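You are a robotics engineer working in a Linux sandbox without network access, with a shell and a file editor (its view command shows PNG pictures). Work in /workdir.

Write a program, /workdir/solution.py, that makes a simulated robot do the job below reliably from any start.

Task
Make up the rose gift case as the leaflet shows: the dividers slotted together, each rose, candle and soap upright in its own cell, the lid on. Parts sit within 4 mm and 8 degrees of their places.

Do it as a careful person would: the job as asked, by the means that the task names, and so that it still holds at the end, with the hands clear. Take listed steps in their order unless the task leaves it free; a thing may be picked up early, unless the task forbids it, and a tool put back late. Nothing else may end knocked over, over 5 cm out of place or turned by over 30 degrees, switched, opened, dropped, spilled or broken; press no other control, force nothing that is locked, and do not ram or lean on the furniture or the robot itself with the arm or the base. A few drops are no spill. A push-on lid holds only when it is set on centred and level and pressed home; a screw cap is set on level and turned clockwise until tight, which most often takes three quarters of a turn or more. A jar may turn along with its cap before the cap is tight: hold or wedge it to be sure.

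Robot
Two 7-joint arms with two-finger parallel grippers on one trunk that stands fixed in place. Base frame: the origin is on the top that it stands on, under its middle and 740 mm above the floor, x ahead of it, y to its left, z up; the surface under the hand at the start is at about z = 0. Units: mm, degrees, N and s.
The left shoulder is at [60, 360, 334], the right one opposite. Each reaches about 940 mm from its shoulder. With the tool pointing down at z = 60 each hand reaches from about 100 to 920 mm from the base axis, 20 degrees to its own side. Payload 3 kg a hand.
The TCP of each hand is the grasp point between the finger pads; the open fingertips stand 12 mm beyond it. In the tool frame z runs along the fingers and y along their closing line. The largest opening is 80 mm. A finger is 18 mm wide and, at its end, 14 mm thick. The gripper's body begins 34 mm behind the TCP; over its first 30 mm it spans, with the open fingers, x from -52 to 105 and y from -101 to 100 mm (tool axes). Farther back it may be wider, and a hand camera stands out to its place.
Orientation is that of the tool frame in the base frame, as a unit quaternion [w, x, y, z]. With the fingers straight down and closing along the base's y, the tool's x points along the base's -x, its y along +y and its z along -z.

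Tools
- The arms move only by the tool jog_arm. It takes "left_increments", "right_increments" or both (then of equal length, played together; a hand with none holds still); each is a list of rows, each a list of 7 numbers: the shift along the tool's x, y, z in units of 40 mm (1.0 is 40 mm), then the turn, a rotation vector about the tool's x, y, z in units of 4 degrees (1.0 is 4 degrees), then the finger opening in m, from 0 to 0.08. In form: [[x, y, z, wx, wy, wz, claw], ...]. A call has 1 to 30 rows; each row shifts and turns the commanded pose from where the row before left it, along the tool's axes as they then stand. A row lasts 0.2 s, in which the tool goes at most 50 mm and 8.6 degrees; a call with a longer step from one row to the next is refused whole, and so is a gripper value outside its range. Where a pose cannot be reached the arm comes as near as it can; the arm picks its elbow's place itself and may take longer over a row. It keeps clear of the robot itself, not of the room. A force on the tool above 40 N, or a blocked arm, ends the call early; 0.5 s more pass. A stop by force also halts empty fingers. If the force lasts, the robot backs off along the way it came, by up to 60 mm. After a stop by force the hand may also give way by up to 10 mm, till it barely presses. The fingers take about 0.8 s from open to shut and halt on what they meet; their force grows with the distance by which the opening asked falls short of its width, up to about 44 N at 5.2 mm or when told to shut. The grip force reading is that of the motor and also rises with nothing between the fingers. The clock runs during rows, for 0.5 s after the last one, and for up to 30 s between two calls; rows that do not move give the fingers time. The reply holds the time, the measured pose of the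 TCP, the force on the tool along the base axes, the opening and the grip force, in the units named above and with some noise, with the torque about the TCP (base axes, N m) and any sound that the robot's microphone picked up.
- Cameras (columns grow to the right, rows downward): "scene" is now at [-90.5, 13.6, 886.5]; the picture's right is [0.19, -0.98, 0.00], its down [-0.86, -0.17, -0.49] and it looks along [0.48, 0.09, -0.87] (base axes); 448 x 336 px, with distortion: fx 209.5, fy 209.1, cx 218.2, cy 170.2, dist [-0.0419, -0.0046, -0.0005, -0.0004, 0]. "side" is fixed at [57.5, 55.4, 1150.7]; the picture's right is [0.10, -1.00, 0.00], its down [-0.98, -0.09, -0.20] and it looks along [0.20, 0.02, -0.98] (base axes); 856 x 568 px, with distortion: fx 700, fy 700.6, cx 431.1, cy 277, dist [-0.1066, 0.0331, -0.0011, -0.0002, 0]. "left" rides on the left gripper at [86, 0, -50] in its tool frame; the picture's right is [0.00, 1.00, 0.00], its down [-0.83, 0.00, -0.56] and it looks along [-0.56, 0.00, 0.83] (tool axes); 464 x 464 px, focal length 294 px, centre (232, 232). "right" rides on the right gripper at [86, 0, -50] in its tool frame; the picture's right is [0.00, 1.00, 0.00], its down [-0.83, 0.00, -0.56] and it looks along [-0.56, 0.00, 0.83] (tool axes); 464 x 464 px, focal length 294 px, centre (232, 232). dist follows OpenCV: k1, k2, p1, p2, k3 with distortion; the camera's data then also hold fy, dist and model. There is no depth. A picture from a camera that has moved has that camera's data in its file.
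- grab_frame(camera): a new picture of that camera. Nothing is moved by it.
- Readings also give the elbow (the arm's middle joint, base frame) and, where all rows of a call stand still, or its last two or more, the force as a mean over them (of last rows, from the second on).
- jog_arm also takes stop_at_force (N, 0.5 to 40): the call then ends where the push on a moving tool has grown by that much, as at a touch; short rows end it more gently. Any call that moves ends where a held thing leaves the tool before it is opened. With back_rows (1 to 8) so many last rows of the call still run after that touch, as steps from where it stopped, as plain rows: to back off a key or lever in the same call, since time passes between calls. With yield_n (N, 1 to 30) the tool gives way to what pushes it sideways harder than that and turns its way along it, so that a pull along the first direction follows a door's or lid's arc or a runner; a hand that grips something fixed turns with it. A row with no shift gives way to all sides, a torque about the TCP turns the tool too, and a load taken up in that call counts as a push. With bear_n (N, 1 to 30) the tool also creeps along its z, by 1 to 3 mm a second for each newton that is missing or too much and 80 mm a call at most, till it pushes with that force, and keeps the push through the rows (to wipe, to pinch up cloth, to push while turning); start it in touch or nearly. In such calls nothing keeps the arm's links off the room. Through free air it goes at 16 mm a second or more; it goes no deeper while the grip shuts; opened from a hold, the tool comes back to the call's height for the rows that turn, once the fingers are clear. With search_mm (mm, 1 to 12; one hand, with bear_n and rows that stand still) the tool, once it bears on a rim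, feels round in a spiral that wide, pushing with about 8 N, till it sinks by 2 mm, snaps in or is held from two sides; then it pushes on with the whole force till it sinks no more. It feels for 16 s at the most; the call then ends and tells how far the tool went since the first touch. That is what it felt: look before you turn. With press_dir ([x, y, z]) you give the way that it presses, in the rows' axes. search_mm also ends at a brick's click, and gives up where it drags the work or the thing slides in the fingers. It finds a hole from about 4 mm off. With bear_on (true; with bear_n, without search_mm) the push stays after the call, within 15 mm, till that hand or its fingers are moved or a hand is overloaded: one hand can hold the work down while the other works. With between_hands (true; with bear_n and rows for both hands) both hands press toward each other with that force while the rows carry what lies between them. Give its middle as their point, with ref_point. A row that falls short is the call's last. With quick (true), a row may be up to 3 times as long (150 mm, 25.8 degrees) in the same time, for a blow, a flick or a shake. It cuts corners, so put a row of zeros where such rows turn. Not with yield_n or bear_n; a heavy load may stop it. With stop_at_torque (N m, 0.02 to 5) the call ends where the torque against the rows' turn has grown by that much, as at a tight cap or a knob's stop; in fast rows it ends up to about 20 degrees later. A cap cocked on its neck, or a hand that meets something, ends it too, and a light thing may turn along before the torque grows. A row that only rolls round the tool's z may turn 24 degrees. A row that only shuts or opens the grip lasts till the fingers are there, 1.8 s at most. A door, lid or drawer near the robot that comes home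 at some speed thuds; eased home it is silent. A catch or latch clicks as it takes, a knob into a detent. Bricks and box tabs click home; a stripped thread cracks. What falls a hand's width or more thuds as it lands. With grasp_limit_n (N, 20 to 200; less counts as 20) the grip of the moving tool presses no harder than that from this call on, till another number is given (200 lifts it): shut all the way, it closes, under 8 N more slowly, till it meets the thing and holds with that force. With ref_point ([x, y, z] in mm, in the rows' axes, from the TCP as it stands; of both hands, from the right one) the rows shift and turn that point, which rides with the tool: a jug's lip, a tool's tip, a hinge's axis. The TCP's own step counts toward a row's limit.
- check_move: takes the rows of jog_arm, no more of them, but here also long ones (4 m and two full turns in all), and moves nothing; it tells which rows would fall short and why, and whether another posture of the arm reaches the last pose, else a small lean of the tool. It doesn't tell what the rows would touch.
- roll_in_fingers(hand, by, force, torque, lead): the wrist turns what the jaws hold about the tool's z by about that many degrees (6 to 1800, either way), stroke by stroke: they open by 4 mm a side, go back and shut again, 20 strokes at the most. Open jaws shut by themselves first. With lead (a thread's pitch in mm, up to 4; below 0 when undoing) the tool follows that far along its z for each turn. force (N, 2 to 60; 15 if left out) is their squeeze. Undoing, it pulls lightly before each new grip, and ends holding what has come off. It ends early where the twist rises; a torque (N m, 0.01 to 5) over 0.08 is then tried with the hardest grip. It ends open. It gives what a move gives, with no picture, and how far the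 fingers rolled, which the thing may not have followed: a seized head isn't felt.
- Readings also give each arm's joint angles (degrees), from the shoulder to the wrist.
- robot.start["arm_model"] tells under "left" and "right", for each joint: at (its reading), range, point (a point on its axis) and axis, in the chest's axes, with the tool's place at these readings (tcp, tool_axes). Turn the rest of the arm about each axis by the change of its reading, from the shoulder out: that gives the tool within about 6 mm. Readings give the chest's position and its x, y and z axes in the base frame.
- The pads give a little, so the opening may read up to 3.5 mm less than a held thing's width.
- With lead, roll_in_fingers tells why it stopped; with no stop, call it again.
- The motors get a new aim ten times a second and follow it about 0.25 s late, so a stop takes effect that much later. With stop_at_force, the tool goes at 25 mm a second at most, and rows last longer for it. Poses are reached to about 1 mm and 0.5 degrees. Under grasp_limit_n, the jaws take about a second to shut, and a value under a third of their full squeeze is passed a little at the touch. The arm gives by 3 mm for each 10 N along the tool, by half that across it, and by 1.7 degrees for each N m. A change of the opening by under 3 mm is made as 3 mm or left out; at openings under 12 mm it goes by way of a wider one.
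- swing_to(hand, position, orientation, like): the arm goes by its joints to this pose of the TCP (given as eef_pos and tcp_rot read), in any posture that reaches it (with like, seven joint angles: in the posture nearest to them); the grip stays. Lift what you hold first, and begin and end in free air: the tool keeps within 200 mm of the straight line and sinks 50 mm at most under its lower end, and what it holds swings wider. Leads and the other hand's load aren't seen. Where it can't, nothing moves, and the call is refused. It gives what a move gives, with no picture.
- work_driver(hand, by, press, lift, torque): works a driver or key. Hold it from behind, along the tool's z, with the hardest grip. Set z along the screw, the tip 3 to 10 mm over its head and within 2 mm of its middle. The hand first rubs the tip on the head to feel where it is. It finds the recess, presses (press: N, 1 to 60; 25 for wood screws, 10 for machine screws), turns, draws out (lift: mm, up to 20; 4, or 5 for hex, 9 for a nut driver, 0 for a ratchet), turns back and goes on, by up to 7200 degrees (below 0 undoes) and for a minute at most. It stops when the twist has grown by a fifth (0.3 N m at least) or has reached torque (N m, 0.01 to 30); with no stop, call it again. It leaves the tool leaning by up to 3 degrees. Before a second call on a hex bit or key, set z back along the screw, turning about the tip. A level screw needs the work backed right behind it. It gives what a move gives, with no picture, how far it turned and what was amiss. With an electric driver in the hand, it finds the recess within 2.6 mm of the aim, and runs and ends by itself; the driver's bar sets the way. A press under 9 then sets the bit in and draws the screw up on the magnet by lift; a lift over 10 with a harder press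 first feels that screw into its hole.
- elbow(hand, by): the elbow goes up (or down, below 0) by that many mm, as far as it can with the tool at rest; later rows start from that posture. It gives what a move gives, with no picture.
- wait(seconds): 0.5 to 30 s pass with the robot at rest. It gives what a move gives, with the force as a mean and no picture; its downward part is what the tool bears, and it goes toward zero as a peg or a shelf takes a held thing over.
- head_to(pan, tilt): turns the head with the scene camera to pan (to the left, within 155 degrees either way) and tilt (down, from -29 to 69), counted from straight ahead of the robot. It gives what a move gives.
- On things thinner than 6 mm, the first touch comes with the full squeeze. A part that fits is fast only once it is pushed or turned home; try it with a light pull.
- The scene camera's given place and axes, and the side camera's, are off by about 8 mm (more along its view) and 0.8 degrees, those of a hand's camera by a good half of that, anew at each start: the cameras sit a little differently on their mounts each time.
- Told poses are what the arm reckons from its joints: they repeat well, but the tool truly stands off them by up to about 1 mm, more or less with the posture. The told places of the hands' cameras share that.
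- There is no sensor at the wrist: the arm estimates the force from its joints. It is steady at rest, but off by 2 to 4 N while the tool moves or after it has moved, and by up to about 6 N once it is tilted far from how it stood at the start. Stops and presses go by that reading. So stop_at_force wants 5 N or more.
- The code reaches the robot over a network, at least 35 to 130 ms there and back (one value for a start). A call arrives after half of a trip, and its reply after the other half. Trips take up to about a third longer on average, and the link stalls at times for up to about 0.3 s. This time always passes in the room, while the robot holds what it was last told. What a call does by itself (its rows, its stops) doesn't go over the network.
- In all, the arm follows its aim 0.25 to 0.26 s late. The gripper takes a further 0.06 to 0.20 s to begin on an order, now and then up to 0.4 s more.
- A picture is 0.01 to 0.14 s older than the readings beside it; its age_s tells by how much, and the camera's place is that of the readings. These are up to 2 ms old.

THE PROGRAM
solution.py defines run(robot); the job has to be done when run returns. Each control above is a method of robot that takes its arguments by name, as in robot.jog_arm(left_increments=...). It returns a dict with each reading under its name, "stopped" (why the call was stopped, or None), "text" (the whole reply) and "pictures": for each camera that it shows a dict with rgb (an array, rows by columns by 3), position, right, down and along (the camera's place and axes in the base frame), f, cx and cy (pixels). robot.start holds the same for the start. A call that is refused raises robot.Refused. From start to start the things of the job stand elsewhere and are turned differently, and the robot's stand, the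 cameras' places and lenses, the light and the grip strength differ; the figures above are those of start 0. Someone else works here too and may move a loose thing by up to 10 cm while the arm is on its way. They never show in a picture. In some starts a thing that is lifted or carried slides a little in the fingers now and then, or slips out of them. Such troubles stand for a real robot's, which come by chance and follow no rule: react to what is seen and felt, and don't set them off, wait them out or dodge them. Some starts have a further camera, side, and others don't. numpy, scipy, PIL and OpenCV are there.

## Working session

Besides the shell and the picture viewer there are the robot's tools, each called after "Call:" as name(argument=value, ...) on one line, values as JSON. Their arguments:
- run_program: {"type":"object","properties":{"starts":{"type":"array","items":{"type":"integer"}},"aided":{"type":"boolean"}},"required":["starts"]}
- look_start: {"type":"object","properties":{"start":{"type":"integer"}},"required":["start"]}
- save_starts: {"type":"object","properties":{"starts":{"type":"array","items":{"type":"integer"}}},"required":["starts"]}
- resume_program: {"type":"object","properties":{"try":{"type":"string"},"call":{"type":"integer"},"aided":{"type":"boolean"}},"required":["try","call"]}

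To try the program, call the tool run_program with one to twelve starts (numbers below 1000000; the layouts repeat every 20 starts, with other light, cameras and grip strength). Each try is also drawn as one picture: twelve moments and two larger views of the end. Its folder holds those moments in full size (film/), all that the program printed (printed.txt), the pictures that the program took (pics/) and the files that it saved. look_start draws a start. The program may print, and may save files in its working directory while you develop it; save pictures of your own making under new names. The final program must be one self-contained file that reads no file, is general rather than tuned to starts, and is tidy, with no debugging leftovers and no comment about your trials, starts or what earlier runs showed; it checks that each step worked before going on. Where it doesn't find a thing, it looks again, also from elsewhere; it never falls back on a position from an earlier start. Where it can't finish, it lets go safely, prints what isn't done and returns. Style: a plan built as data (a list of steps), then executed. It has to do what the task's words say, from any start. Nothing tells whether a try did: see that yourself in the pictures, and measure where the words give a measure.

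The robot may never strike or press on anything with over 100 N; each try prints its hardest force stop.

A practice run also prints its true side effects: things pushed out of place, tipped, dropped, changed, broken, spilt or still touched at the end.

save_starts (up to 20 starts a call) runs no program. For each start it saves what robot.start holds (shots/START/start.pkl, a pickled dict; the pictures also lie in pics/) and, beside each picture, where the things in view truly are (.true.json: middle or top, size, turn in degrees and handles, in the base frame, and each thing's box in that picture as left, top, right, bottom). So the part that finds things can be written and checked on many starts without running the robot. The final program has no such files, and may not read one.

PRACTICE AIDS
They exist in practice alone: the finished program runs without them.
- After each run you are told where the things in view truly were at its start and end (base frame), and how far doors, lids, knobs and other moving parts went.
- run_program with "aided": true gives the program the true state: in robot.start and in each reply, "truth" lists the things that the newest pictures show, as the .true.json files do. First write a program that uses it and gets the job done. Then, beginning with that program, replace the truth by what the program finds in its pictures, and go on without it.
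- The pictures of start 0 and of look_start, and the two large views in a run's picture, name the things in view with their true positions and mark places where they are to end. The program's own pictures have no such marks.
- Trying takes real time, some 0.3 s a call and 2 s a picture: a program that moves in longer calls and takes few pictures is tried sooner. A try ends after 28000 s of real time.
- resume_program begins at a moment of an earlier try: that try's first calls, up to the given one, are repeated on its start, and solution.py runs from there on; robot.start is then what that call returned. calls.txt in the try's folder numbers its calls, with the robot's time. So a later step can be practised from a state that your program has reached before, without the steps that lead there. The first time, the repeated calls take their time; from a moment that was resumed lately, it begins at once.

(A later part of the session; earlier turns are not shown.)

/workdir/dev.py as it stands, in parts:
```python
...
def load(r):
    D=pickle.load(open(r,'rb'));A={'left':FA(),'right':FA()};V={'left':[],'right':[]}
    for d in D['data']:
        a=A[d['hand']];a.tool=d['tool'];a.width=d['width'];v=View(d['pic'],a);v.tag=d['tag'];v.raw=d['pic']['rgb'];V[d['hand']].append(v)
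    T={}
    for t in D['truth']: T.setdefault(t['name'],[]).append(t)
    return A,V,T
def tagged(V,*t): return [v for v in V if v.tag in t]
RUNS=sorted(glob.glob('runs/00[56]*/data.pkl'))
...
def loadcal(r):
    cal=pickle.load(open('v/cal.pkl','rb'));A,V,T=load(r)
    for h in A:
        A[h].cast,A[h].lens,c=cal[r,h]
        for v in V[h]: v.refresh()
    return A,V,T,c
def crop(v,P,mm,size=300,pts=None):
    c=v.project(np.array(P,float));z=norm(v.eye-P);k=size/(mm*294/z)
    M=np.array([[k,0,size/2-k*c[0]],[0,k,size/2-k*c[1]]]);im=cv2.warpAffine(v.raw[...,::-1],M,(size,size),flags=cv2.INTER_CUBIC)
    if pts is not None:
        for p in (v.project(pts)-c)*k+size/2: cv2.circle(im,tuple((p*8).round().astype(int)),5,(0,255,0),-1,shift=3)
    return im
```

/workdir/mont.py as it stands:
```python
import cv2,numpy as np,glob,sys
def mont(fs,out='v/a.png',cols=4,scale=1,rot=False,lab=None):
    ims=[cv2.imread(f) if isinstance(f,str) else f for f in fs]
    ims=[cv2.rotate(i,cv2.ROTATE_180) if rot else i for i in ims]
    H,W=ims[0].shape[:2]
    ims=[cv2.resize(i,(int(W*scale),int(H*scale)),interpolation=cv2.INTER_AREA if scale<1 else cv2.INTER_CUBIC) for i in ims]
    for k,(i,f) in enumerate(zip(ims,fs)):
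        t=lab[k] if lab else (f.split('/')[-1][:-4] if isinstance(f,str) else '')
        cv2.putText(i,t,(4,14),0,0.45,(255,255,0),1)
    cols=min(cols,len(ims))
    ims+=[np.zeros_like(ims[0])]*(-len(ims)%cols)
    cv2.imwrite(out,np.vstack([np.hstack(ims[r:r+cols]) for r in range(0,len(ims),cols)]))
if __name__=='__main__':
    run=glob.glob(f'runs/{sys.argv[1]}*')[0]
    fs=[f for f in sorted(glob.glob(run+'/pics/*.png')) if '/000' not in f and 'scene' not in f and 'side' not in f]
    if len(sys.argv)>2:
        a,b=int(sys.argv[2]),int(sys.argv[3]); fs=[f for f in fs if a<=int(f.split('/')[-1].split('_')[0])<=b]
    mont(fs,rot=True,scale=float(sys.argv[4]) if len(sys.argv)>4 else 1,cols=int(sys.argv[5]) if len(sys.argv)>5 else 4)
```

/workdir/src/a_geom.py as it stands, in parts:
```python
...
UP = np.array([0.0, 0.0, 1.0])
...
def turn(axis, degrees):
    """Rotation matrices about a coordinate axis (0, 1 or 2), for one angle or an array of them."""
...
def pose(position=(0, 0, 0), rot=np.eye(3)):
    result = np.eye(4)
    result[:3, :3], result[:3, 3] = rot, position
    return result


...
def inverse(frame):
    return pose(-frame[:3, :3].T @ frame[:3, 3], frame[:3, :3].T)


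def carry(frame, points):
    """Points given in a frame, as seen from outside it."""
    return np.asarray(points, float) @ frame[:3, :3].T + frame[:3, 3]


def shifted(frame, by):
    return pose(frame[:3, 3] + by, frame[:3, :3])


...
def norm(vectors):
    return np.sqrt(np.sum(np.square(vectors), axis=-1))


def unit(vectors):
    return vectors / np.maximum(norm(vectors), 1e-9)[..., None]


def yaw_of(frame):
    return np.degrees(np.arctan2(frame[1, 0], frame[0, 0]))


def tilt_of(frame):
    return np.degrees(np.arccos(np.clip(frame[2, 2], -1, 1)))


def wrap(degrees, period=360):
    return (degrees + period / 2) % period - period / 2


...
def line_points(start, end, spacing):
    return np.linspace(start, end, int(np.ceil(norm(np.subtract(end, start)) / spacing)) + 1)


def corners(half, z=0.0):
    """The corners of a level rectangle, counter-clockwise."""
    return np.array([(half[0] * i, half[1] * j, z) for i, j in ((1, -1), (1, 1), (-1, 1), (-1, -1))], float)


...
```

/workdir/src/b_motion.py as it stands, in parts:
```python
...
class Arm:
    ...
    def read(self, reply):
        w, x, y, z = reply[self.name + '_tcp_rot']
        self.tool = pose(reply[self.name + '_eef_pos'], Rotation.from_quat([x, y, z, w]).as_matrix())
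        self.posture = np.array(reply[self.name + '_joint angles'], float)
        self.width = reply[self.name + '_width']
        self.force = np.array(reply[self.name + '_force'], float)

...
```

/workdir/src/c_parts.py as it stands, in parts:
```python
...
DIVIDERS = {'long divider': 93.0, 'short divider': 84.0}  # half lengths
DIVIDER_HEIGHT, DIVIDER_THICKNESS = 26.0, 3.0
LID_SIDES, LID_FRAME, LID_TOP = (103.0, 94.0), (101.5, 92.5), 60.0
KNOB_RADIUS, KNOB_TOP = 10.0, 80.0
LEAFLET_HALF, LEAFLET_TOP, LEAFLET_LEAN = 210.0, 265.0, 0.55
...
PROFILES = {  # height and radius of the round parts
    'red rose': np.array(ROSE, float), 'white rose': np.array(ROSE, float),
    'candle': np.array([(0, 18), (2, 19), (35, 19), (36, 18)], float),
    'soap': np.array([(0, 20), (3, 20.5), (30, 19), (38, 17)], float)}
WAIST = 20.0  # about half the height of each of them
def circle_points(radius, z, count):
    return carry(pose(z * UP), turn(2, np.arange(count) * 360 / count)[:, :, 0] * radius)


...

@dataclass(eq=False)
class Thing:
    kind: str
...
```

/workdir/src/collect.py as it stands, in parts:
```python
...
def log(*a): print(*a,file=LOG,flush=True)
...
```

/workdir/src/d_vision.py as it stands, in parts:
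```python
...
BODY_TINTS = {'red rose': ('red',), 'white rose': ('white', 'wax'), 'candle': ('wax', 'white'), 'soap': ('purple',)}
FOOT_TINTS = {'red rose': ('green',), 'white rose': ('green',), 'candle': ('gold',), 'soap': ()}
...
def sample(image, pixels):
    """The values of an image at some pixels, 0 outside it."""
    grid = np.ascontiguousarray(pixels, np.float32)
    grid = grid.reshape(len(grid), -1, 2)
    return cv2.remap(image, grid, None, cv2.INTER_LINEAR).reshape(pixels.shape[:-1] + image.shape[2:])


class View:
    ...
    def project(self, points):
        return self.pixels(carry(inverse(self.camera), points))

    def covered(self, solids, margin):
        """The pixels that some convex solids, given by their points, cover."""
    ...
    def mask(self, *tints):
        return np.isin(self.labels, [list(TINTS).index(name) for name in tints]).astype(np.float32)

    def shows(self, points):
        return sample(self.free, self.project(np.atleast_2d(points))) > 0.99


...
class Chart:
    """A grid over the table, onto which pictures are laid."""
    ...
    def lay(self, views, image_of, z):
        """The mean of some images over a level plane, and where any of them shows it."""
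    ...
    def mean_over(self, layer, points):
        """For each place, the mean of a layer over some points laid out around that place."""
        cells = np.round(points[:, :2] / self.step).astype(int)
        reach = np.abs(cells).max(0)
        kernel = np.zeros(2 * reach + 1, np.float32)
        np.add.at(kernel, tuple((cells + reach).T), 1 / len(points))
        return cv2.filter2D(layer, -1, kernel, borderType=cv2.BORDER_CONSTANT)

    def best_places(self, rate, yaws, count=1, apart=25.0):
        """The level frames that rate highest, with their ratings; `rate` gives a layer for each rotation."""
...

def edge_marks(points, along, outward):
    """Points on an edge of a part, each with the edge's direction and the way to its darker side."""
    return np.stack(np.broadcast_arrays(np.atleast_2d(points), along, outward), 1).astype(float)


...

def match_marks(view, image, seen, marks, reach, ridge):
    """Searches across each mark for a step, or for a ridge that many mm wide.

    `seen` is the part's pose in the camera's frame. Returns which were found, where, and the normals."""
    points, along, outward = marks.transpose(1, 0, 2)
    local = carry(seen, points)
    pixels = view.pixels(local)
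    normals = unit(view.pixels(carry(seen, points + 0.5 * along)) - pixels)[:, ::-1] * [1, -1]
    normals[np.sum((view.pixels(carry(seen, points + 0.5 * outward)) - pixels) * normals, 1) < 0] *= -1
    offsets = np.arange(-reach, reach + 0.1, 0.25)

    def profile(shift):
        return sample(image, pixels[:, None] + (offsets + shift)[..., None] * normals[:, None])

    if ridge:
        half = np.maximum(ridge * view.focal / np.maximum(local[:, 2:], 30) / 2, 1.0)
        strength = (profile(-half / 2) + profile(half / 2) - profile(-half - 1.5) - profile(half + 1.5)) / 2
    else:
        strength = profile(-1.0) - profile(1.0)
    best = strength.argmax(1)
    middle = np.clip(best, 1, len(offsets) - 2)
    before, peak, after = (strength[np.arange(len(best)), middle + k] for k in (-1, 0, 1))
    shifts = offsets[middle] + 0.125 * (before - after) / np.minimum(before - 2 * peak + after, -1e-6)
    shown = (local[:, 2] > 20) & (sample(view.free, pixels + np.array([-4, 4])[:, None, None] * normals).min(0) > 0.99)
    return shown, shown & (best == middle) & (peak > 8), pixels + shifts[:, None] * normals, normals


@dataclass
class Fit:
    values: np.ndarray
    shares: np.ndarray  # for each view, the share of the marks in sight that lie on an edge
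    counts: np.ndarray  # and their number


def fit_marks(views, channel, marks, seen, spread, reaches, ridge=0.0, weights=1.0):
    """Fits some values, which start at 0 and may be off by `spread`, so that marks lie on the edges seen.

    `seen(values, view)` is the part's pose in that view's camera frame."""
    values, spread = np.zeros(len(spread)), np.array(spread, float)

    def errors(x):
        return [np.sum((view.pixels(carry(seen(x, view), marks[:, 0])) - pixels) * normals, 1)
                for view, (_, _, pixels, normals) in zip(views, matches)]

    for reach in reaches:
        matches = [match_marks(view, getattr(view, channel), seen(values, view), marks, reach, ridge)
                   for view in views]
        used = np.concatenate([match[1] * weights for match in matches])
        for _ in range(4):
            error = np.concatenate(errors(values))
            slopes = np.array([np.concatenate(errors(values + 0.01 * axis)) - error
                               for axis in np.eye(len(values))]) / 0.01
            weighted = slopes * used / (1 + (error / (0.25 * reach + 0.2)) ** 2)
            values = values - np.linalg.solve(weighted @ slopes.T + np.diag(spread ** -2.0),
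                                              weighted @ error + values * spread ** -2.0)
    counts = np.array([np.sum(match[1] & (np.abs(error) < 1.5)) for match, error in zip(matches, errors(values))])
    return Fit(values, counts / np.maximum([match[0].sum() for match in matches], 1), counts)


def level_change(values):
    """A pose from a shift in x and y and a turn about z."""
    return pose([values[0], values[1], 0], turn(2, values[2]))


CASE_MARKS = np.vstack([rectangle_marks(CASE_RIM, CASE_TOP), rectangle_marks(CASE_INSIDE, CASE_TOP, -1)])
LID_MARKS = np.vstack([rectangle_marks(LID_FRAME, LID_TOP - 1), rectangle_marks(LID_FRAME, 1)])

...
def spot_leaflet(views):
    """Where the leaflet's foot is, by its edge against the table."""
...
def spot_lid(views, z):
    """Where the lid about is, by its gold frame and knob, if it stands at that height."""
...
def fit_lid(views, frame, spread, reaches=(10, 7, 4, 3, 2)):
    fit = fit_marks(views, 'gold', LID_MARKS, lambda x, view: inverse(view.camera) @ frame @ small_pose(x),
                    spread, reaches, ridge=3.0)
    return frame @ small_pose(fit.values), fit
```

View /workdir/v/a.png

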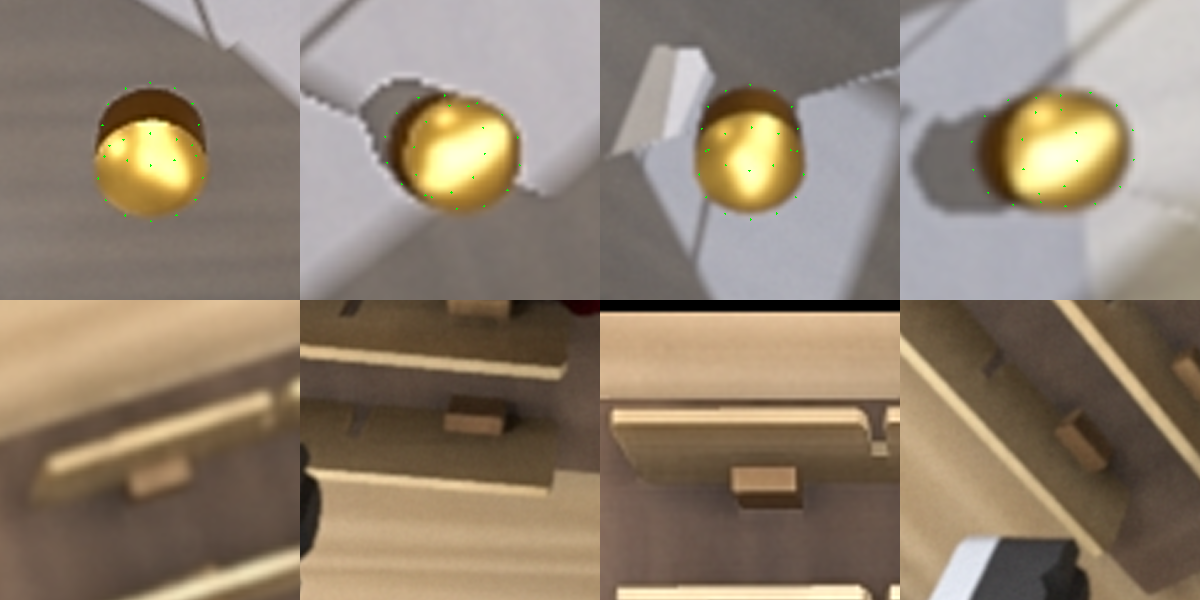

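```bash
cd /workdir && python3 - <<'E'
import re
s=open('src/c_parts.py').read()
s=s.replace("(101.5, 92.5), 60.0","(101.7, 92.7), 57.0").replace("KNOB_RADIUS, KNOB_TOP = 10.0, 80.0","KNOB_RADIUS, KNOB_TOP = 11.0, 80.0")
open('src/c_parts.py','w').write(s)
s=open('src/d_vision.py').read()
a=s.index("def edge_marks");b=s.index("@dataclass\nclass Fit")
s=s[:a]+'''def make_marks(points, along, outward, ridge=0.0):
    """Points on an edge of a part, each with the edge's direction and the way to its darker side.

    With a width as `ridge` they lie on a bright line instead."""
    points = np.atleast_2d(points)
    return np.c_[points, np.tile([*along, *outward, ridge], (len(points), 1))]


def rectangle_marks(half, z, sign=1, ridge=0.0):
    ends = corners(half, z)
    return np.vstack([make_marks(line_points(a, b, 4)[2:-2], unit(b - a), sign * np.cross(unit(b - a), UP), ridge)
                      for a, b in zip(np.roll(ends, 1, axis=0), ends)])


def match_marks(view, image, seen, marks, reach):
    """Searches an image across each mark; `seen` is the part's pose in the camera's frame.

    Returns which marks are in sight, which of them were found, where, and their normals."""
    points, along, outward, ridge = np.split(marks, [3, 6, 9], axis=1)
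    local = carry(seen, points)
    pixels = view.pixels(local)
    normals = unit(view.pixels(carry(seen, points + 0.5 * along)) - pixels)[:, ::-1] * [1, -1]
    normals[np.sum((view.pixels(carry(seen, points + 0.5 * outward)) - pixels) * normals, 1) < 0] *= -1
    offsets = np.arange(-reach, reach + 0.1, 0.25)

    def profile(shift):
        return sample(image, pixels[:, None] + (offsets + shift)[..., None] * normals[:, None])

    half = np.maximum(ridge * view.focal / np.maximum(local[:, 2:], 30) / 2, 1.0)
    crest = (profile(1 - half) + profile(half - 1) - profile(-1 - half) - profile(half + 1)) / 2
    strength = np.where(ridge > 0, crest, profile(-1.0) - profile(1.0))
    best = strength.argmax(1)
    middle = np.clip(best, 1, len(offsets) - 2)
    before, peak, after = (strength[np.arange(len(best)), middle + k] for k in (-1, 0, 1))
    shifts = offsets[middle] + 0.125 * (before - after) / np.minimum(before - 2 * peak + after, -1e-6)
    shown = (local[:, 2] > 20) & (sample(view.free, pixels + np.array([-4, 4])[:, None, None] * normals).min(0) > 0.99)
    return shown, shown & (best == middle) & (peak > 6), pixels + shifts[:, None] * normals, normals


'''+s[b:]
s=s.replace("def fit_marks(views, channel, marks, seen, spread, reaches, ridge=0.0, weights=1.0):","def fit_marks(views, channel, marks, seen, spread, reaches):")
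s=s.replace("marks[:, 0]))","marks[:, :3]))").replace("marks, reach, ridge)\n                   for view in views]","marks, reach) for view in views]").replace("match[1] * weights for","match[1] for")
s=s.replace("rectangle_marks(LID_FRAME, LID_TOP - 1), rectangle_marks(LID_FRAME, 1)","rectangle_marks(LID_FRAME, z, ridge=2.5) for z in (3.2, LID_TOP - 1.8)").replace("spread, reaches, ridge=3.0)","spread, reaches)")
s=s.replace('''class Fit:
    values: np.ndarray
    shares: np.ndarray  # for each view, the share of the marks in sight that lie on an edge
    counts: np.ndarray  # and their number
''','''class Fit:
    values: np.ndarray
    shown: np.ndarray  # for each view and mark, whether the mark is in sight
    met: np.ndarray  # and whether it lies on an edge

    def shares(self):
        return self.met.sum(1) / np.maximum(self.shown.sum(1), 1)
''')
a=s.index("    counts = np.array(");b=s.index("def level_change")
s=s[:a]+'''    return Fit(values, np.array([match[0] for match in matches]),
               np.array([match[1] for match in matches]) & (np.abs(errors(values)) < 1.5))


'''+s[b:]
s+='''

def divider_marks(kind):
    """The marks along a divider's top edge and, as the last six, across its two ends."""
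    half = DIVIDERS[kind]
    line = line_points((4 - half, 0, DIVIDER_HEIGHT), (half - 4, 0, DIVIDER_HEIGHT), 2.5)
    return np.vstack([make_marks(line, (1, 0, 0), (0, 1, 0), DIVIDER_THICKNESS)]
                     + [make_marks([(end * half, y, DIVIDER_HEIGHT) for y in (-0.4, 0, 0.4)], (0, 1, 0), (end, 0, 0))
                        for end in (-1, 1)])


def spot_dividers(views, kind, z, hidden):
    """Where dividers about are, by their top edges, if they stand at that height; `hidden` are solids to skip."""
    def ridges(view):
        light = np.log(view.blue + 10)
        crests = cv2.morphologyEx(light, cv2.MORPH_TOPHAT, np.ones((9, 9), np.uint8))
        return cv2.blur(np.minimum(crests, 0.5) * (1 - view.covered(hidden, 3)), (3, 3))

    chart = Chart(2.5, high=(560.0, 800.0))
    layer, _ = chart.lay(views, ridges, z + DIVIDER_HEIGHT)
    half = DIVIDERS[kind]
    line = line_points((-half, 0, 0), (half, 0, 0), 1)
    beyond = np.vstack([line_points((end * (half + 3), 0, 0), (end * (half + 20), 0, 0), 1) for end in (-1, 1)])
    found = chart.best_places(lambda rot: chart.mean_over(layer, line @ rot.T)
                              - 0.3 * chart.mean_over(layer, beyond @ rot.T), np.arange(0, 180, 2), count=3)
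    return [shifted(frame, z * UP) for rating, frame in found if rating > 0.12]


def fit_divider(views, kind, frame):
    """The pose of a divider that stands level near a pose, or None."""
    marks = divider_marks(kind)
    for used, reaches in ((marks[:-6], (7, 4, 2)), (marks, (10, 5, 2, 2))):
        fit = fit_marks(views, 'blue', used, lambda x, view: inverse(view.camera) @ frame @ level_change(x),
                        [10, 10, 5], reaches)
        frame = frame @ level_change(fit.values)
    ends = fit.met[:, -6:].reshape(-1, 2, 3).any((0, 2))
    in_sight = fit.shown[:, -6:].reshape(-1, 2, 3).any((0, 2))
    found = fit.met.sum() > max(0.75 * fit.shown.sum(), 20) and ends.any() and (ends == in_sight).all()
    return frame if found else None


# ---------------------------------------------------------------- fitting round parts

def spread_directions(count):
    heights = 1 - (np.arange(count) + 0.5) * 2 / count
    return turn(2, np.arange(count) * 137.508)[:, :, 0] * np.sqrt(1 - heights ** 2)[:, None] + heights[:, None] * UP


AXES = np.vstack([UP, spread_directions(900)])


def standing_along(axis, middle):
    """The frame of a round part with that axis and that middle."""
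    rot = Rotation.align_vectors([axis], [UP])[0].as_matrix()
    return pose(middle - WAIST * axis, rot)


def outline(view, kind, middle, hidden=()):
    """Planes through the camera that touch a round part near a place: rows of a normal and an offset."""
    sight = middle - view.eye
    across = standing_along(unit(sight), middle)[:3, :2].T
    rays, radii = turn(2, np.arange(0, 360, 6))[:, :2, 0], np.arange(0, 42, 0.4)
    pixels = view.project(middle + radii[:, None] * (rays @ across)[:, None])
    own = BODY_TINTS[kind] + FOOT_TINTS[kind]
    inside = sample(view.mask(*own), pixels)
    last = np.cumsum(inside[:, :-12] - 0.5, 1).argmax(1)
    others = view.mask(*{'red', 'purple', 'green'} - set(own))
    clear = sample(view.free * (1 - view.covered(hidden, 2)) * (1 - others), pixels) > 0.7
    each = np.arange(len(rays))
    good = (last > 15) & (last < len(radii) - 14) & clear[each, last] & clear[each, last + 7]
    good &= inside[each, last + 7] < 0.5
    extents = np.where(good, (radii[last] + 0.2) * (rays @ rays.T), -np.inf)
    farthest = extents.argmax(1)
    sure = (good & np.roll(good, 1) & np.roll(good, -1))[farthest] & (np.sum(rays * rays[farthest], 1) > 0.75)
    normals = unit(rays[sure] @ across * norm(sight) - extents.max(1)[sure, None] * unit(sight))
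    return np.c_[normals, normals @ view.eye]


def overhang(kind, cosines):
    """How far a round part reaches from its middle in directions with these cosines to its axis."""
    heights, radii = PROFILES[kind].T
    cosines = np.clip(cosines, -1, 1)[..., None]
    return ((heights - WAIST) * cosines + radii * np.sqrt(1 - cosines ** 2)).max(-1)


def body_share(views, kind, frame, z):
    """How much of a round part's side shows its body's tint at a height, or 0.5 if none of it is in sight."""
    shares = [0.5]
    normals = circle_points(1, 0, 24) @ frame[:3, :3].T
    points = carry(frame, z * UP) + normals * np.interp(z, *PROFILES[kind].T)
    for view in views:
        facing = view.shows(points) & (np.sum(unit(view.eye - points) * normals, 1) > 0.35)
        shares += list(sample(view.mask(*BODY_TINTS[kind]), view.project(points))[facing])
    return np.mean(shares)


def fit_round(views, kind, middle, axes=AXES, bias=0.0, hidden=()):
    """The frame of a round part near a place, and its misfit in mm; `bias` counts against each of the axes."""
    frame, misfit = None, np.inf
    for _ in range(2):
        planes = np.vstack([outline(view, kind, middle, hidden) for view in views])
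        if len(planes) < 20:
            return None, np.inf
        normals = planes[:, :3]
        gaps = planes[:, 3] - normals @ middle - overhang(kind, axes @ normals.T)
        weights = np.ones_like(gaps)
        for _ in range(3):
            weighted = weights[..., None] * normals
            shifts = np.linalg.solve(weighted.transpose(0, 2, 1) @ normals + 0.02 * np.eye(3),
                                     np.einsum('anj,an->aj', weighted, gaps)[..., None])[..., 0]
            errors = gaps - shifts @ normals.T
            weights = 1 / (1 + errors ** 2)
        costs = bias - np.log(weights).mean(1)
        rated = []
        for k in distinct(axes, costs):
            frame = standing_along(axes[k], middle + shifts[k])
            banded = body_share(views, kind, frame, 8) - body_share(views, kind, frame, 28)
            rated.append((costs[k] + 0.3 * banded * bool(FOOT_TINTS[kind]), k))
        best = min(rated)[1]
        middle = middle + shifts[best]
        frame, misfit = standing_along(axes[best], middle), np.percentile(np.abs(errors[best]), 75)
    return frame, misfit


def distinct(axes, costs, count=4):
    """The cheapest axes that lie well apart."""
    costs, found = costs.copy(), []
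    while len(found) < count and np.isfinite(costs).any():
        found.append(costs.argmin())
        costs[axes @ axes[found[-1]] > 0.8] = np.inf
    return found


def spot_rounds(views, hidden):
    """The kinds and rough middles of the round parts that some views show, outside some solids."""
    chart, found = Chart(3.0), []
    disc = np.vstack([circle_points(radius, 0, 12) for radius in (3, 7, 11, 14)])
    halo = circle_points(36, 0, 40)
    for kind in ('red rose', 'soap', 'candle'):
        tints = BODY_TINTS[kind] + ('green',) * (kind != 'soap')
        layer, _ = chart.lay(views, lambda view: view.mask(*tints) * (1 - view.covered(hidden, 2)), WAIST + 8)
        rating = chart.mean_over(layer, disc) - 0.7 * chart.mean_over(layer, halo)
        for value, frame in chart.best_places(lambda _: rating, [0], count=7, apart=32):
            middle = frame[:3, 3] + (WAIST + 6) * UP
            if value > 0.45:
                found.append((pale_kind(views, middle) if kind == 'candle' else kind, middle))
    return found


def pale_kind(views, middle):
    """Whether a pale part is a candle or the white rose."""
    tints = []
    for view in views:
        points = middle + 14 * spread_directions(200)
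        pixels = view.project(points)
        usable = (view.shows(points) & (sample(view.mask('white', 'wax'), pixels) > 0.99)
                  & (sample(view.blue, pixels) < 235))
        tints += list(sample(view.tint, pixels)[usable, 1] - view.arm.cast[1])
    return 'white rose' if tints and np.median(tints) > -8 else 'candle'
'''
open('src/d_vision.py','w').write(s)
E
cat > e4.py <<'E'
exec(open('dev.py').read())
NAME={'red rose':'rose bloom','white rose':'rose bloom','candle':'votive candle','soap':'round soap'}
items=[]
for r in RUNS:
    A,V,T,c=loadcal(r);t0=time.time()
    S=tagged(V['left'],'survey');l,fit=fit_lid(S,spot_lid(S,8)[1],[10,10,4,4,4,10]);L=spot_leaflet(S+tagged(V['right'],'survey'))[1]
    feet=[np.vstack([circle_points(110,z,12) for z in(0,330)])+(40,y,0) for y in(360,-360)]+[np.vstack([circle_points(70,z,12) for z in(0,330)])]
    hid=[Thing('case',c).points(),Thing('lid',l).points(),Thing('leaflet',L).points()]+feet
    o=[]
    for h,k in(('left','long divider'),('right','short divider')):
        S=tagged(V[h],'survey')[:2]
        for f in spot_dividers(S,k,8,hid):
            g=fit_divider(S+tagged(V[h],'divider'),k,f)
            if g is None: o.append(f'NONE{f[:2,3]}');continue
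            t=min(T[k],key=lambda t:norm(g[:2,3]-t['centre'][:2]));o.append(f"{(g[:2,3]-t['centre'][:2]).round(1)}{wrap(yaw_of(g)-t['yaw'],180):.1f}")
    print(r[9:-9],*o,round(time.time()-t0,1));t0=time.time();o=[]
    S=tagged(V['right'],'survey')
    for k,m in spot_rounds(S[:2],hid):
        f,mis=fit_round(S,k,m,hidden=hid)
        if f is None: o.append(f'{k} NONE {m}');continue
        mid=carry(f,WAIST*UP);t=min(T[NAME[k]],key=lambda t:norm(mid-t['centre']))
        o.append(f"{k[0]}{(mid-t['centre']).round().astype(int)}t{tilt_of(f):.0f}/{t['tilt']} m{mis:.1f}")
        items.append((r,k,f,t))
    print('    ',len(o),*o,round(time.time()-t0,1))
pickle.dump(items,open('v/items.pkl','wb'))
E
python3 e4.py
```

```text
start13 [-0.1 -1.2]0.1 [  0.4 -30. ]0.1 [-0.6 23.5]0.1 [0.5 0.5]-0.3 [0.4 1.1]-0.3 NONE[235.  157.5] 3.5
     11 r[-2 -2 -3]t7/0 m1.2 r[ 0 -1  0]t6/0 m1.6 r[ 1 -1  7]t45/78 m0.7 r[0 0 5]t48/78 m0.9 s[ 1 -1 -5]t177/0 m1.3 s[ 1 -1  4]t23/22 m1.0 c[ 0  2 12]t26/0 m1.3 w[ 1 -1 -1]t5/0 m0.9 c[ 0  3 13]t34/0 m2.6 candle NONE [ 354. -422.   26.] candle NONE [ 333. -152.   26.] 0.9
start8 [-1.1  0.8]-0.1 [-1.   0.6]-0.1 NONE[265. 175.] [ 0.2 -0.7]0.7 [ 0.1 -1. ]0.7 NONE[ 210. -355.] 3.8
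     11 r[ 1 -1 -4]t5/0 m1.5 r[ 1 -1  0]t3/0 m1.4 r[ 1 -3 -6]t10/0 m2.0 r[ 0 -1  4]t45/61 m0.9 s[-5 -5 18]t175/0 m0.3 s[ 0  1 -7]t170/0 m0.9 c[-1  0 10]t14/0 m1.7 w[  7  -1 -10]t39/0 m0.9 candle NONE [ 666. -245.   26.] c[-1 -2  4]t64/69 m1.0 candle NONE [ 402. -209.   26.] 0.8
start0 [ 0.6 -0.7]-0.1 [ 0.9 -0.4]-0.2 NONE[270. 445.] [0.8 1.2]0.1 [1.5 2.1]0.1 NONE[ 247.5 -205. ] 2.9
     14 r[-2  0 -4]t11/0 m1.1 r[ 0  4 -4]t19/0 m1.5 r[ 1  0 -1]t0/0 m1.6 r[ 1  0 -3]t5/0 m1.9 r[-28   6  -6]t99/78 m0.8 s[1 0 5]t6/0 m1.2 s[ 0  1 -3]t177/0 m0.9 c[ 0  2 11]t11/0 m1.6 c[ 0  3 13]t22/0 m2.4 w[3 2 1]t53/78 m1.6 candle NONE [660. -86.  26.] white rose NONE [ 573. -698.   26.] candle NONE [597. -92.  26.] white rose NONE [ 105. -683.   26.] 1.1
start10 [-0.4 -0.4]-0.2 [-0.3 -0.4]-0.1 NONE[272.5 292.5] [-0.3  0.4]-0.4 [-0.3  0.5]-0.3 NONE[ 220.  -252.5] 3.5
     13 r[ 0  2 -2]t15/0 m1.6 r[ 1 -1 -2]t12/0 m1.5 r[-1 -1 -1]t7/0 m1.4 r[-1  0 -2]t6/0 m1.9 s[-1  2 -2]t177/0 m1.0 s[-1  1 -4]t173/0 m1.1 c[-2  1 -2]t27/19 m1.8 w[-1  0  1]t12/0 m1.6 candle NONE [ 675. -125.   26.] white rose NONE [ 117. -710.   26.] white rose NONE [ 609. -713.   26.] white rose NONE [ 435. -713.   26.] white rose NONE [ 369. -713.   26.] 1.3
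start11 [0.5 0.7]0.5 [ 1.4 -0. ]0.4 NONE[205.  362.5] [-0.8 -0.6]-0.4 [-0.8 -0.2]-0.4 NONE[ 212.5 -312.5] 3.5
     9 r[-1  0 14]t170/0 m1.1 r[-1 -2 -1]t0/0 m1.5 r[-1 -2 -2]t6/0 m1.6 r[ 0 -3 -6]t5/0 m1.0 s[-2  0 -3]t171/0 m1.3 s[-3 -1 -4]t156/24 m1.0 c[-2  0 11]t11/0 m1.6 c[-1  0  7]t0/0 m1.3 w[ 1  0 -3]t8/0 m1.1 1.3
start14 [-0.1 -0.8]-0.1 [ 0.2 -0. ]-0.1 NONE[262.5 410. ] [-0.8  0.7]0.1 [-0.6  1.1]0.1 [-7.4 23.4]0.1 4.1
     13 r[0 1 6]t49/78 m0.8 r[-2  1 -2]t12/0 m1.4 r[-1  0  0]t0/0 m1.4 r[-1 -1 -2]t5/0 m1.8 s[-1  0 -4]t177/0 m1.2 s[-1  0 -2]t177/0 m1.0 c[-1  2 11]t14/0 m2.2 c[-1  2  9]t12/0 m1.6 w[ 0  0 -1]t10/0 m1.3 candle NONE [ 690. -146.   26.] white rose NONE [ 585. -707.   26.] candle NONE [ 654. -149.   26.] white rose NONE [ 492. -710.   26.] 1.2
start15 [-0.2  0.5]-0.2 [-0.2  0.6]-0.2 NONE[200. 300.] [0.6 0.4]-0.1 [0.5 0.3]-0.2 NONE[ 217.5 -332.5] 3.1
     9 r[ 2  1 15]t165/0 m0.8 r[ 1 -3 -5]t10/0 m0.9 r[ 1 -2 -2]t5/0 m2.1 r[ 0 -1 -4]t7/0 m1.5 s[0 2 0]t173/0 m1.2 s[ 0 -1 -5]t177/0 m0.7 c[0 0 9]t3/0 m1.4 c[ 0  1 10]t16/0 m2.0 w[ 1  0 -1]t5/0 m0.8 1.0
start18 [-0.   0.5]-0.3 [0.1 0. ]-0.4 [ -7.5 -28.6]-0.3 [-1.6  0.6]0.5 [-1.6  0.8]0.5 NONE[ 245. -245.] 3.4
     13 r[-2 -3 -1]t13/0 m1.5 r[-1  1  6]t53/78 m0.9 r[-1  0  9]t43/78 m1.3 r[-1  0 -2]t6/0 m1.8 s[-2  1  7]t0/0 m1.1 s[-2  0 -4]t177/0 m0.9 c[-1  0 11]t7/0 m1.5 c[-1  1 14]t16/0 m2.4 w[-1 -1 -1]t3/0 m1.3 white rose NONE [ 105. -710.   26.] white rose NONE [ 597. -713.   26.] candle NONE [ 681. -170.   26.] white rose NONE [ 540. -710.   26.] 1.4
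start2 [-0.5  0.2]0.0 [-0.3  0.1]-0.0 NONE[247.5 252.5] [ 0.6 -0.1]-0.1 [0.6 0.7]-0.2 NONE[ 230. -355.] 3.5
     11 r[1 0 4]t41/78 m1.0 r[ 0 -2 -1]t0/0 m1.4 r[ 0 -1 11]t172/0 m0.7 r[ 0 -2 -2]t7/0 m1.2 s[ 0 -1 -4]t174/0 m1.1 s[-1 -1 -3]t177/0 m1.0 c[0 0 8]t3/0 m1.4 w[ 1 -1  0]t8/0 m1.0 c[ 0  5 11]t9/16 m4.4 candle NONE [ 282. -461.   26.] candle NONE [ 687. -215.   26.] 0.9
start4 [-2.3 -1.5]0.8 [-2.  -1.6]0.7 NONE[240. 310.] [ 1.1 -0.9]-0.1 [ 0.9 -0.5]-0.2 NONE[ 227.5 -355. ] 2.8
     9 r[-1 -2 -3]t11/0 m1.4 r[-2 -4 -2]t16/0 m1.2 r[ 2 -5 -6]t10/0 m1.6 r[ 0 -1 -2]t12/0 m2.2 s[ 0  0 -3]t177/0 m1.3 s[-1  0 -2]t164/17 m1.0 c[ 1  1 11]t6/0 m1.7 w[ 1 -2 -2]t10/0 m0.9 c[ 0  6 11]t14/19 m3.8 1.0
start5 [ 0.4 -1.6]-0.2 [-0.3 -1.5]-0.3 [ 4.1 27.2]-0.2 [0.4 1.7]0.0 [0.4 2. ]0.0 NONE[ 230.  -402.5] 4.3
     10 r[  2  -5 -14]t8/0 m0.9 r[ 1 -1  2]t35/78 m1.0 r[ 0  2 16]t166/0 m0.8 r[ 2 -1 -5]t5/0 m0.9 s[ 0  2 -1]t173/0 m1.1 s[-1  1 -3]t177/0 m1.0 c[0 0 7]t7/0 m0.8 c[-1  0  2]t174/0 m1.0 w[0 2 5]t5/0 m0.8 candle NONE [ 480. -569.   26.] 1.2
start9 [ 1.4 -0. ]-0.3 [ 1.6 -0.5]-0.3 NONE[225. 325.] [-0.3  0.6]0.1 [-0.5  0.9]0.1 NONE[ 180. -305.] 4.1
     14 r[-1 -1 -4]t7/0 m0.9 r[-1 -1 -4]t7/0 m0.9 r[ 1 -3 -7]t10/0 m1.1 r[-1  0 -2]t3/0 m1.5 r[-2  1 -8]t144/78 m5.6 s[ 0 -1 -4]t166/16 m0.9 s[-2  1 -3]t177/0 m0.8 c[-1  1  8]t6/0 m1.3 w[2 0 2]t46/78 m1.3 c[-4  7  8]t160/17 m3.7 candle NONE [ 699. -566.   26.] candle NONE [ 699. -230.   26.] candle NONE [ 699. -485.   26.] candle NONE [ 699. -419.   26.] 1.2
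```

```bash
cd /workdir && cat >> dev.py <<'E'
PAL=np.array([(90,160,210),(60,70,110),(160,255,255),(255,255,255),(200,150,130),(255,60,170),(0,0,255),(0,160,0),(0,140,255)],'u1')
def labcrop(v,P,mm,size=300,pts=None):
    raw=v.raw;v.raw=PAL[v.labels][...,::-1].copy();v.raw[v.free<.5]//=2;im=crop(v,P,mm,size,pts);v.raw=raw;return im
E
cat > e5.py <<'E'
exec(open('dev.py').read())
a=[];b=[]
for r in [RUNS[k] for k in(2,3,9,11)]:
    A,V,T,c=loadcal(r)
    for n,i in(('votive candle',0),('votive candle',1),('rose bloom',0),('rose bloom',-1)):
        t=T[n][i];P=np.array(t['centre']);vs=[v for v in V['right'] if v.shows(P)[0] and abs(v.project(P)-232).max()<170]
        v=min(vs,key=lambda v:norm(v.eye-P)+100*unit(v.eye-P)[2])
        a.append(crop(v,P,80,200));b.append(labcrop(v,P,80,200))
mont(a[:8]+b[:8]+a[8:]+b[8:],cols=8)
E
python3 e5.py
```

```text
(no output)
```

View /workdir/v/a.png

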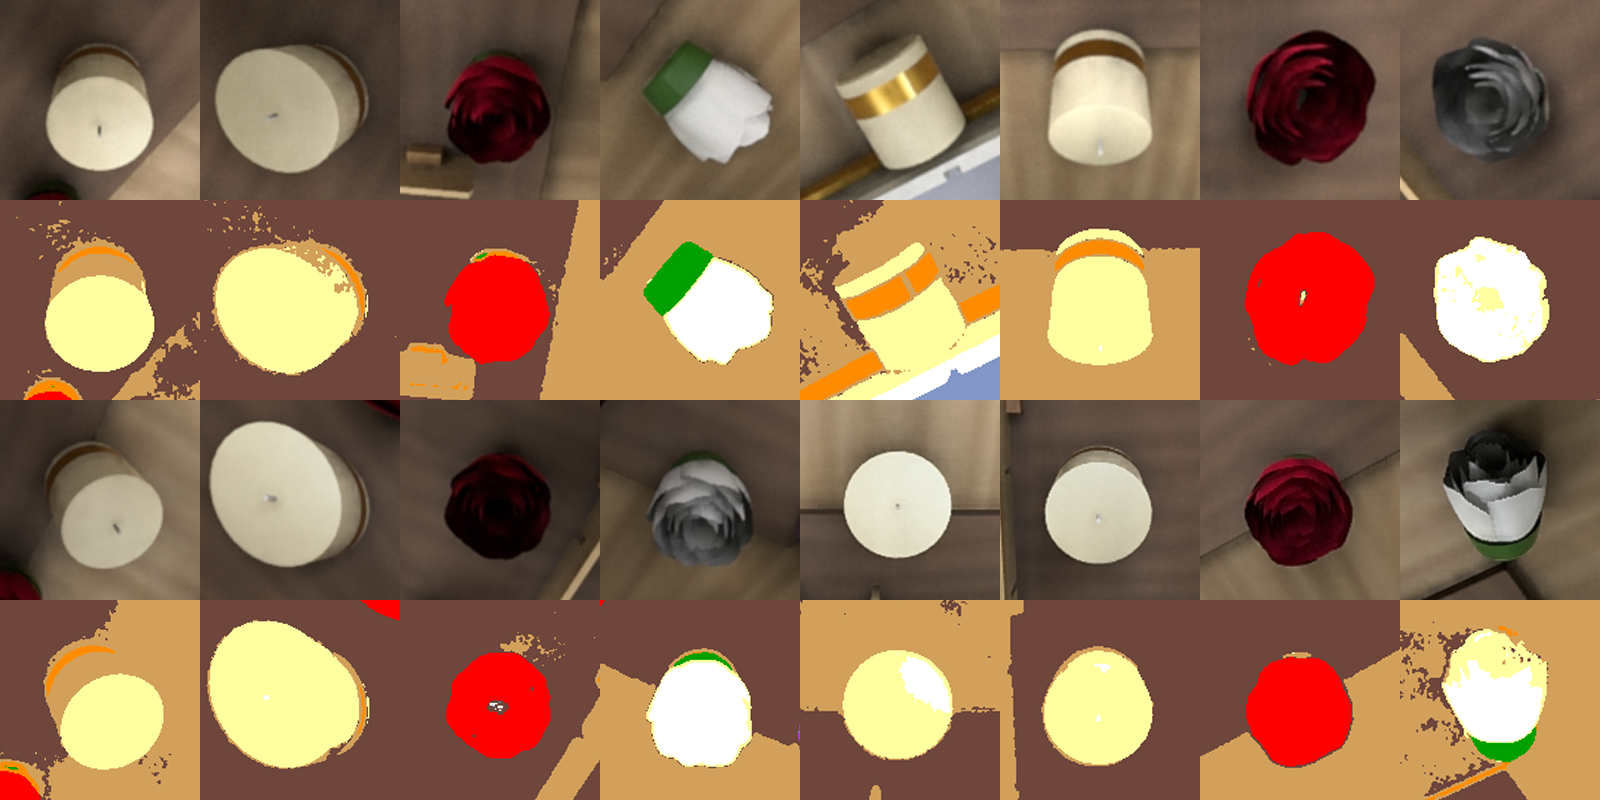

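```bash
cd /workdir && python3 - <<'E'
s=open('src/d_vision.py').read()
s=s.replace("""    last = np.cumsum(inside[:, :-12] - 0.5, 1).argmax(1)
""","""    banded = sample(view.mask(*FOOT_TINTS[kind]), pixels)
    last = np.cumsum((inside + 2.5 * banded)[:, :-12] - 0.5, 1).argmax(1)
""")
open('src/d_vision.py','w').write(s)
E
cat > e6.py <<'E'
exec(open('dev.py').read())
items=pickle.load(open('v/items.pkl','rb'))
import collections
out=collections.defaultdict(list)
for r in RUNS:
    A,V,T,c=loadcal(r);hid=[Thing('case',c).points()]
    for rr,k,f,t in items:
        if rr!=r: continue
        if norm(carry(f,WAIST*UP)[:2]-t['centre'][:2])>10: continue
        m=np.array(t['centre'])
        P=[outline(v,k,m,hid) for v in V['right'] if v.shows(m)[0] and norm(v.eye-m)<330 and abs(v.project(m)-232).max()<190]
        if len(P)>=2: out[k].append((t,P))
pickle.dump(dict(out),open('v/planes.pkl','wb'))
E
python3 e6.py; cat > e7.py <<'E'
exec(open('dev.py').read())
out=pickle.load(open('v/planes.pkl','rb'))
from mont import mont
ims=[]
for k,L in out.items():
    im=np.full((400,500,3),255,'u1');cs=[];ss=[]
    for t,P in L:
        P=np.vstack(P);N=P[:,:3]
        if t['tilt']: continue
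        z=t['foot_top_z'][0]+WAIST;m=np.r_[t['centre'][:2],z]
        x=least_squares(lambda x:P[:,3]-N@(m+[x[0],x[1],0])-overhang(k,N[:,2]),[0,0],loss='cauchy').x
        s=P[:,3]-N@(m+[x[0],x[1],0]);cs+=list(N[:,2]);ss+=list(s)
    cs=np.array(cs);ss=np.array(ss)
    for c_,s_ in zip(cs,ss): cv2.circle(im,(int(250+240*c_),int(400-(s_-5)*14)),1,(0,0,0),-1)
    for c_ in np.linspace(-1,1,200): cv2.circle(im,(int(250+240*c_),int(400-(overhang(k,c_)-5)*14)),1,(0,0,255),-1)
    ims.append(im)
    b=np.arange(-.9,.95,.15);print(k,len(L),[f"{c_:.2f}:{np.median(ss[abs(cs-c_)<.05]):.1f}/{overhang(k,c_):.1f}" for c_ in b if (abs(cs-c_)<.05).sum()>5])
mont(ims,cols=4,lab=list(out),scale=.8)
E
python3 e7.py
```

```text
red rose 40 ['-0.75:22.5/24.3', '-0.60:20.7/23.2', '-0.45:19.1/21.5', '-0.30:18.2/19.4', '-0.15:18.4/18.1', '0.00:19.5/19.5', '0.15:21.4/21.8', '0.30:23.3/23.7', '0.45:25.0/25.1', '0.60:26.4/25.8', '0.75:27.2/25.6', '0.90:27.3/24.1']
soap 21 ['-0.75:27.2/28.2', '-0.60:27.1/28.0', '-0.45:26.0/26.9', '-0.30:24.8/25.1', '-0.15:22.8/22.8', '0.00:21.5/20.5', '0.15:22.3/20.3', '0.30:23.1/21.6', '0.45:23.6/23.3', '0.60:23.9/24.4', '0.75:23.7/24.7', '0.90:23.0/23.6']
white rose 10 ['-0.75:23.2/24.3', '-0.60:22.3/23.2', '-0.45:20.3/21.5', '-0.30:18.5/19.4', '-0.15:18.5/18.1', '0.00:19.8/19.5', '0.15:21.6/21.8', '0.30:23.5/23.7', '0.45:25.0/25.1', '0.60:26.4/25.8', '0.75:27.1/25.6', '0.90:26.5/24.1']
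candle 16 ['-0.60:25.9/26.4', '-0.45:24.9/25.1', '-0.30:23.9/23.5', '-0.15:21.1/21.5', '0.00:20.2/19.0', '0.15:22.2/21.0', '0.30:23.6/22.6', '0.45:25.1/23.7', '0.60:26.2/24.2', '0.75:27.0/23.9', '0.90:25.7/22.2']
```

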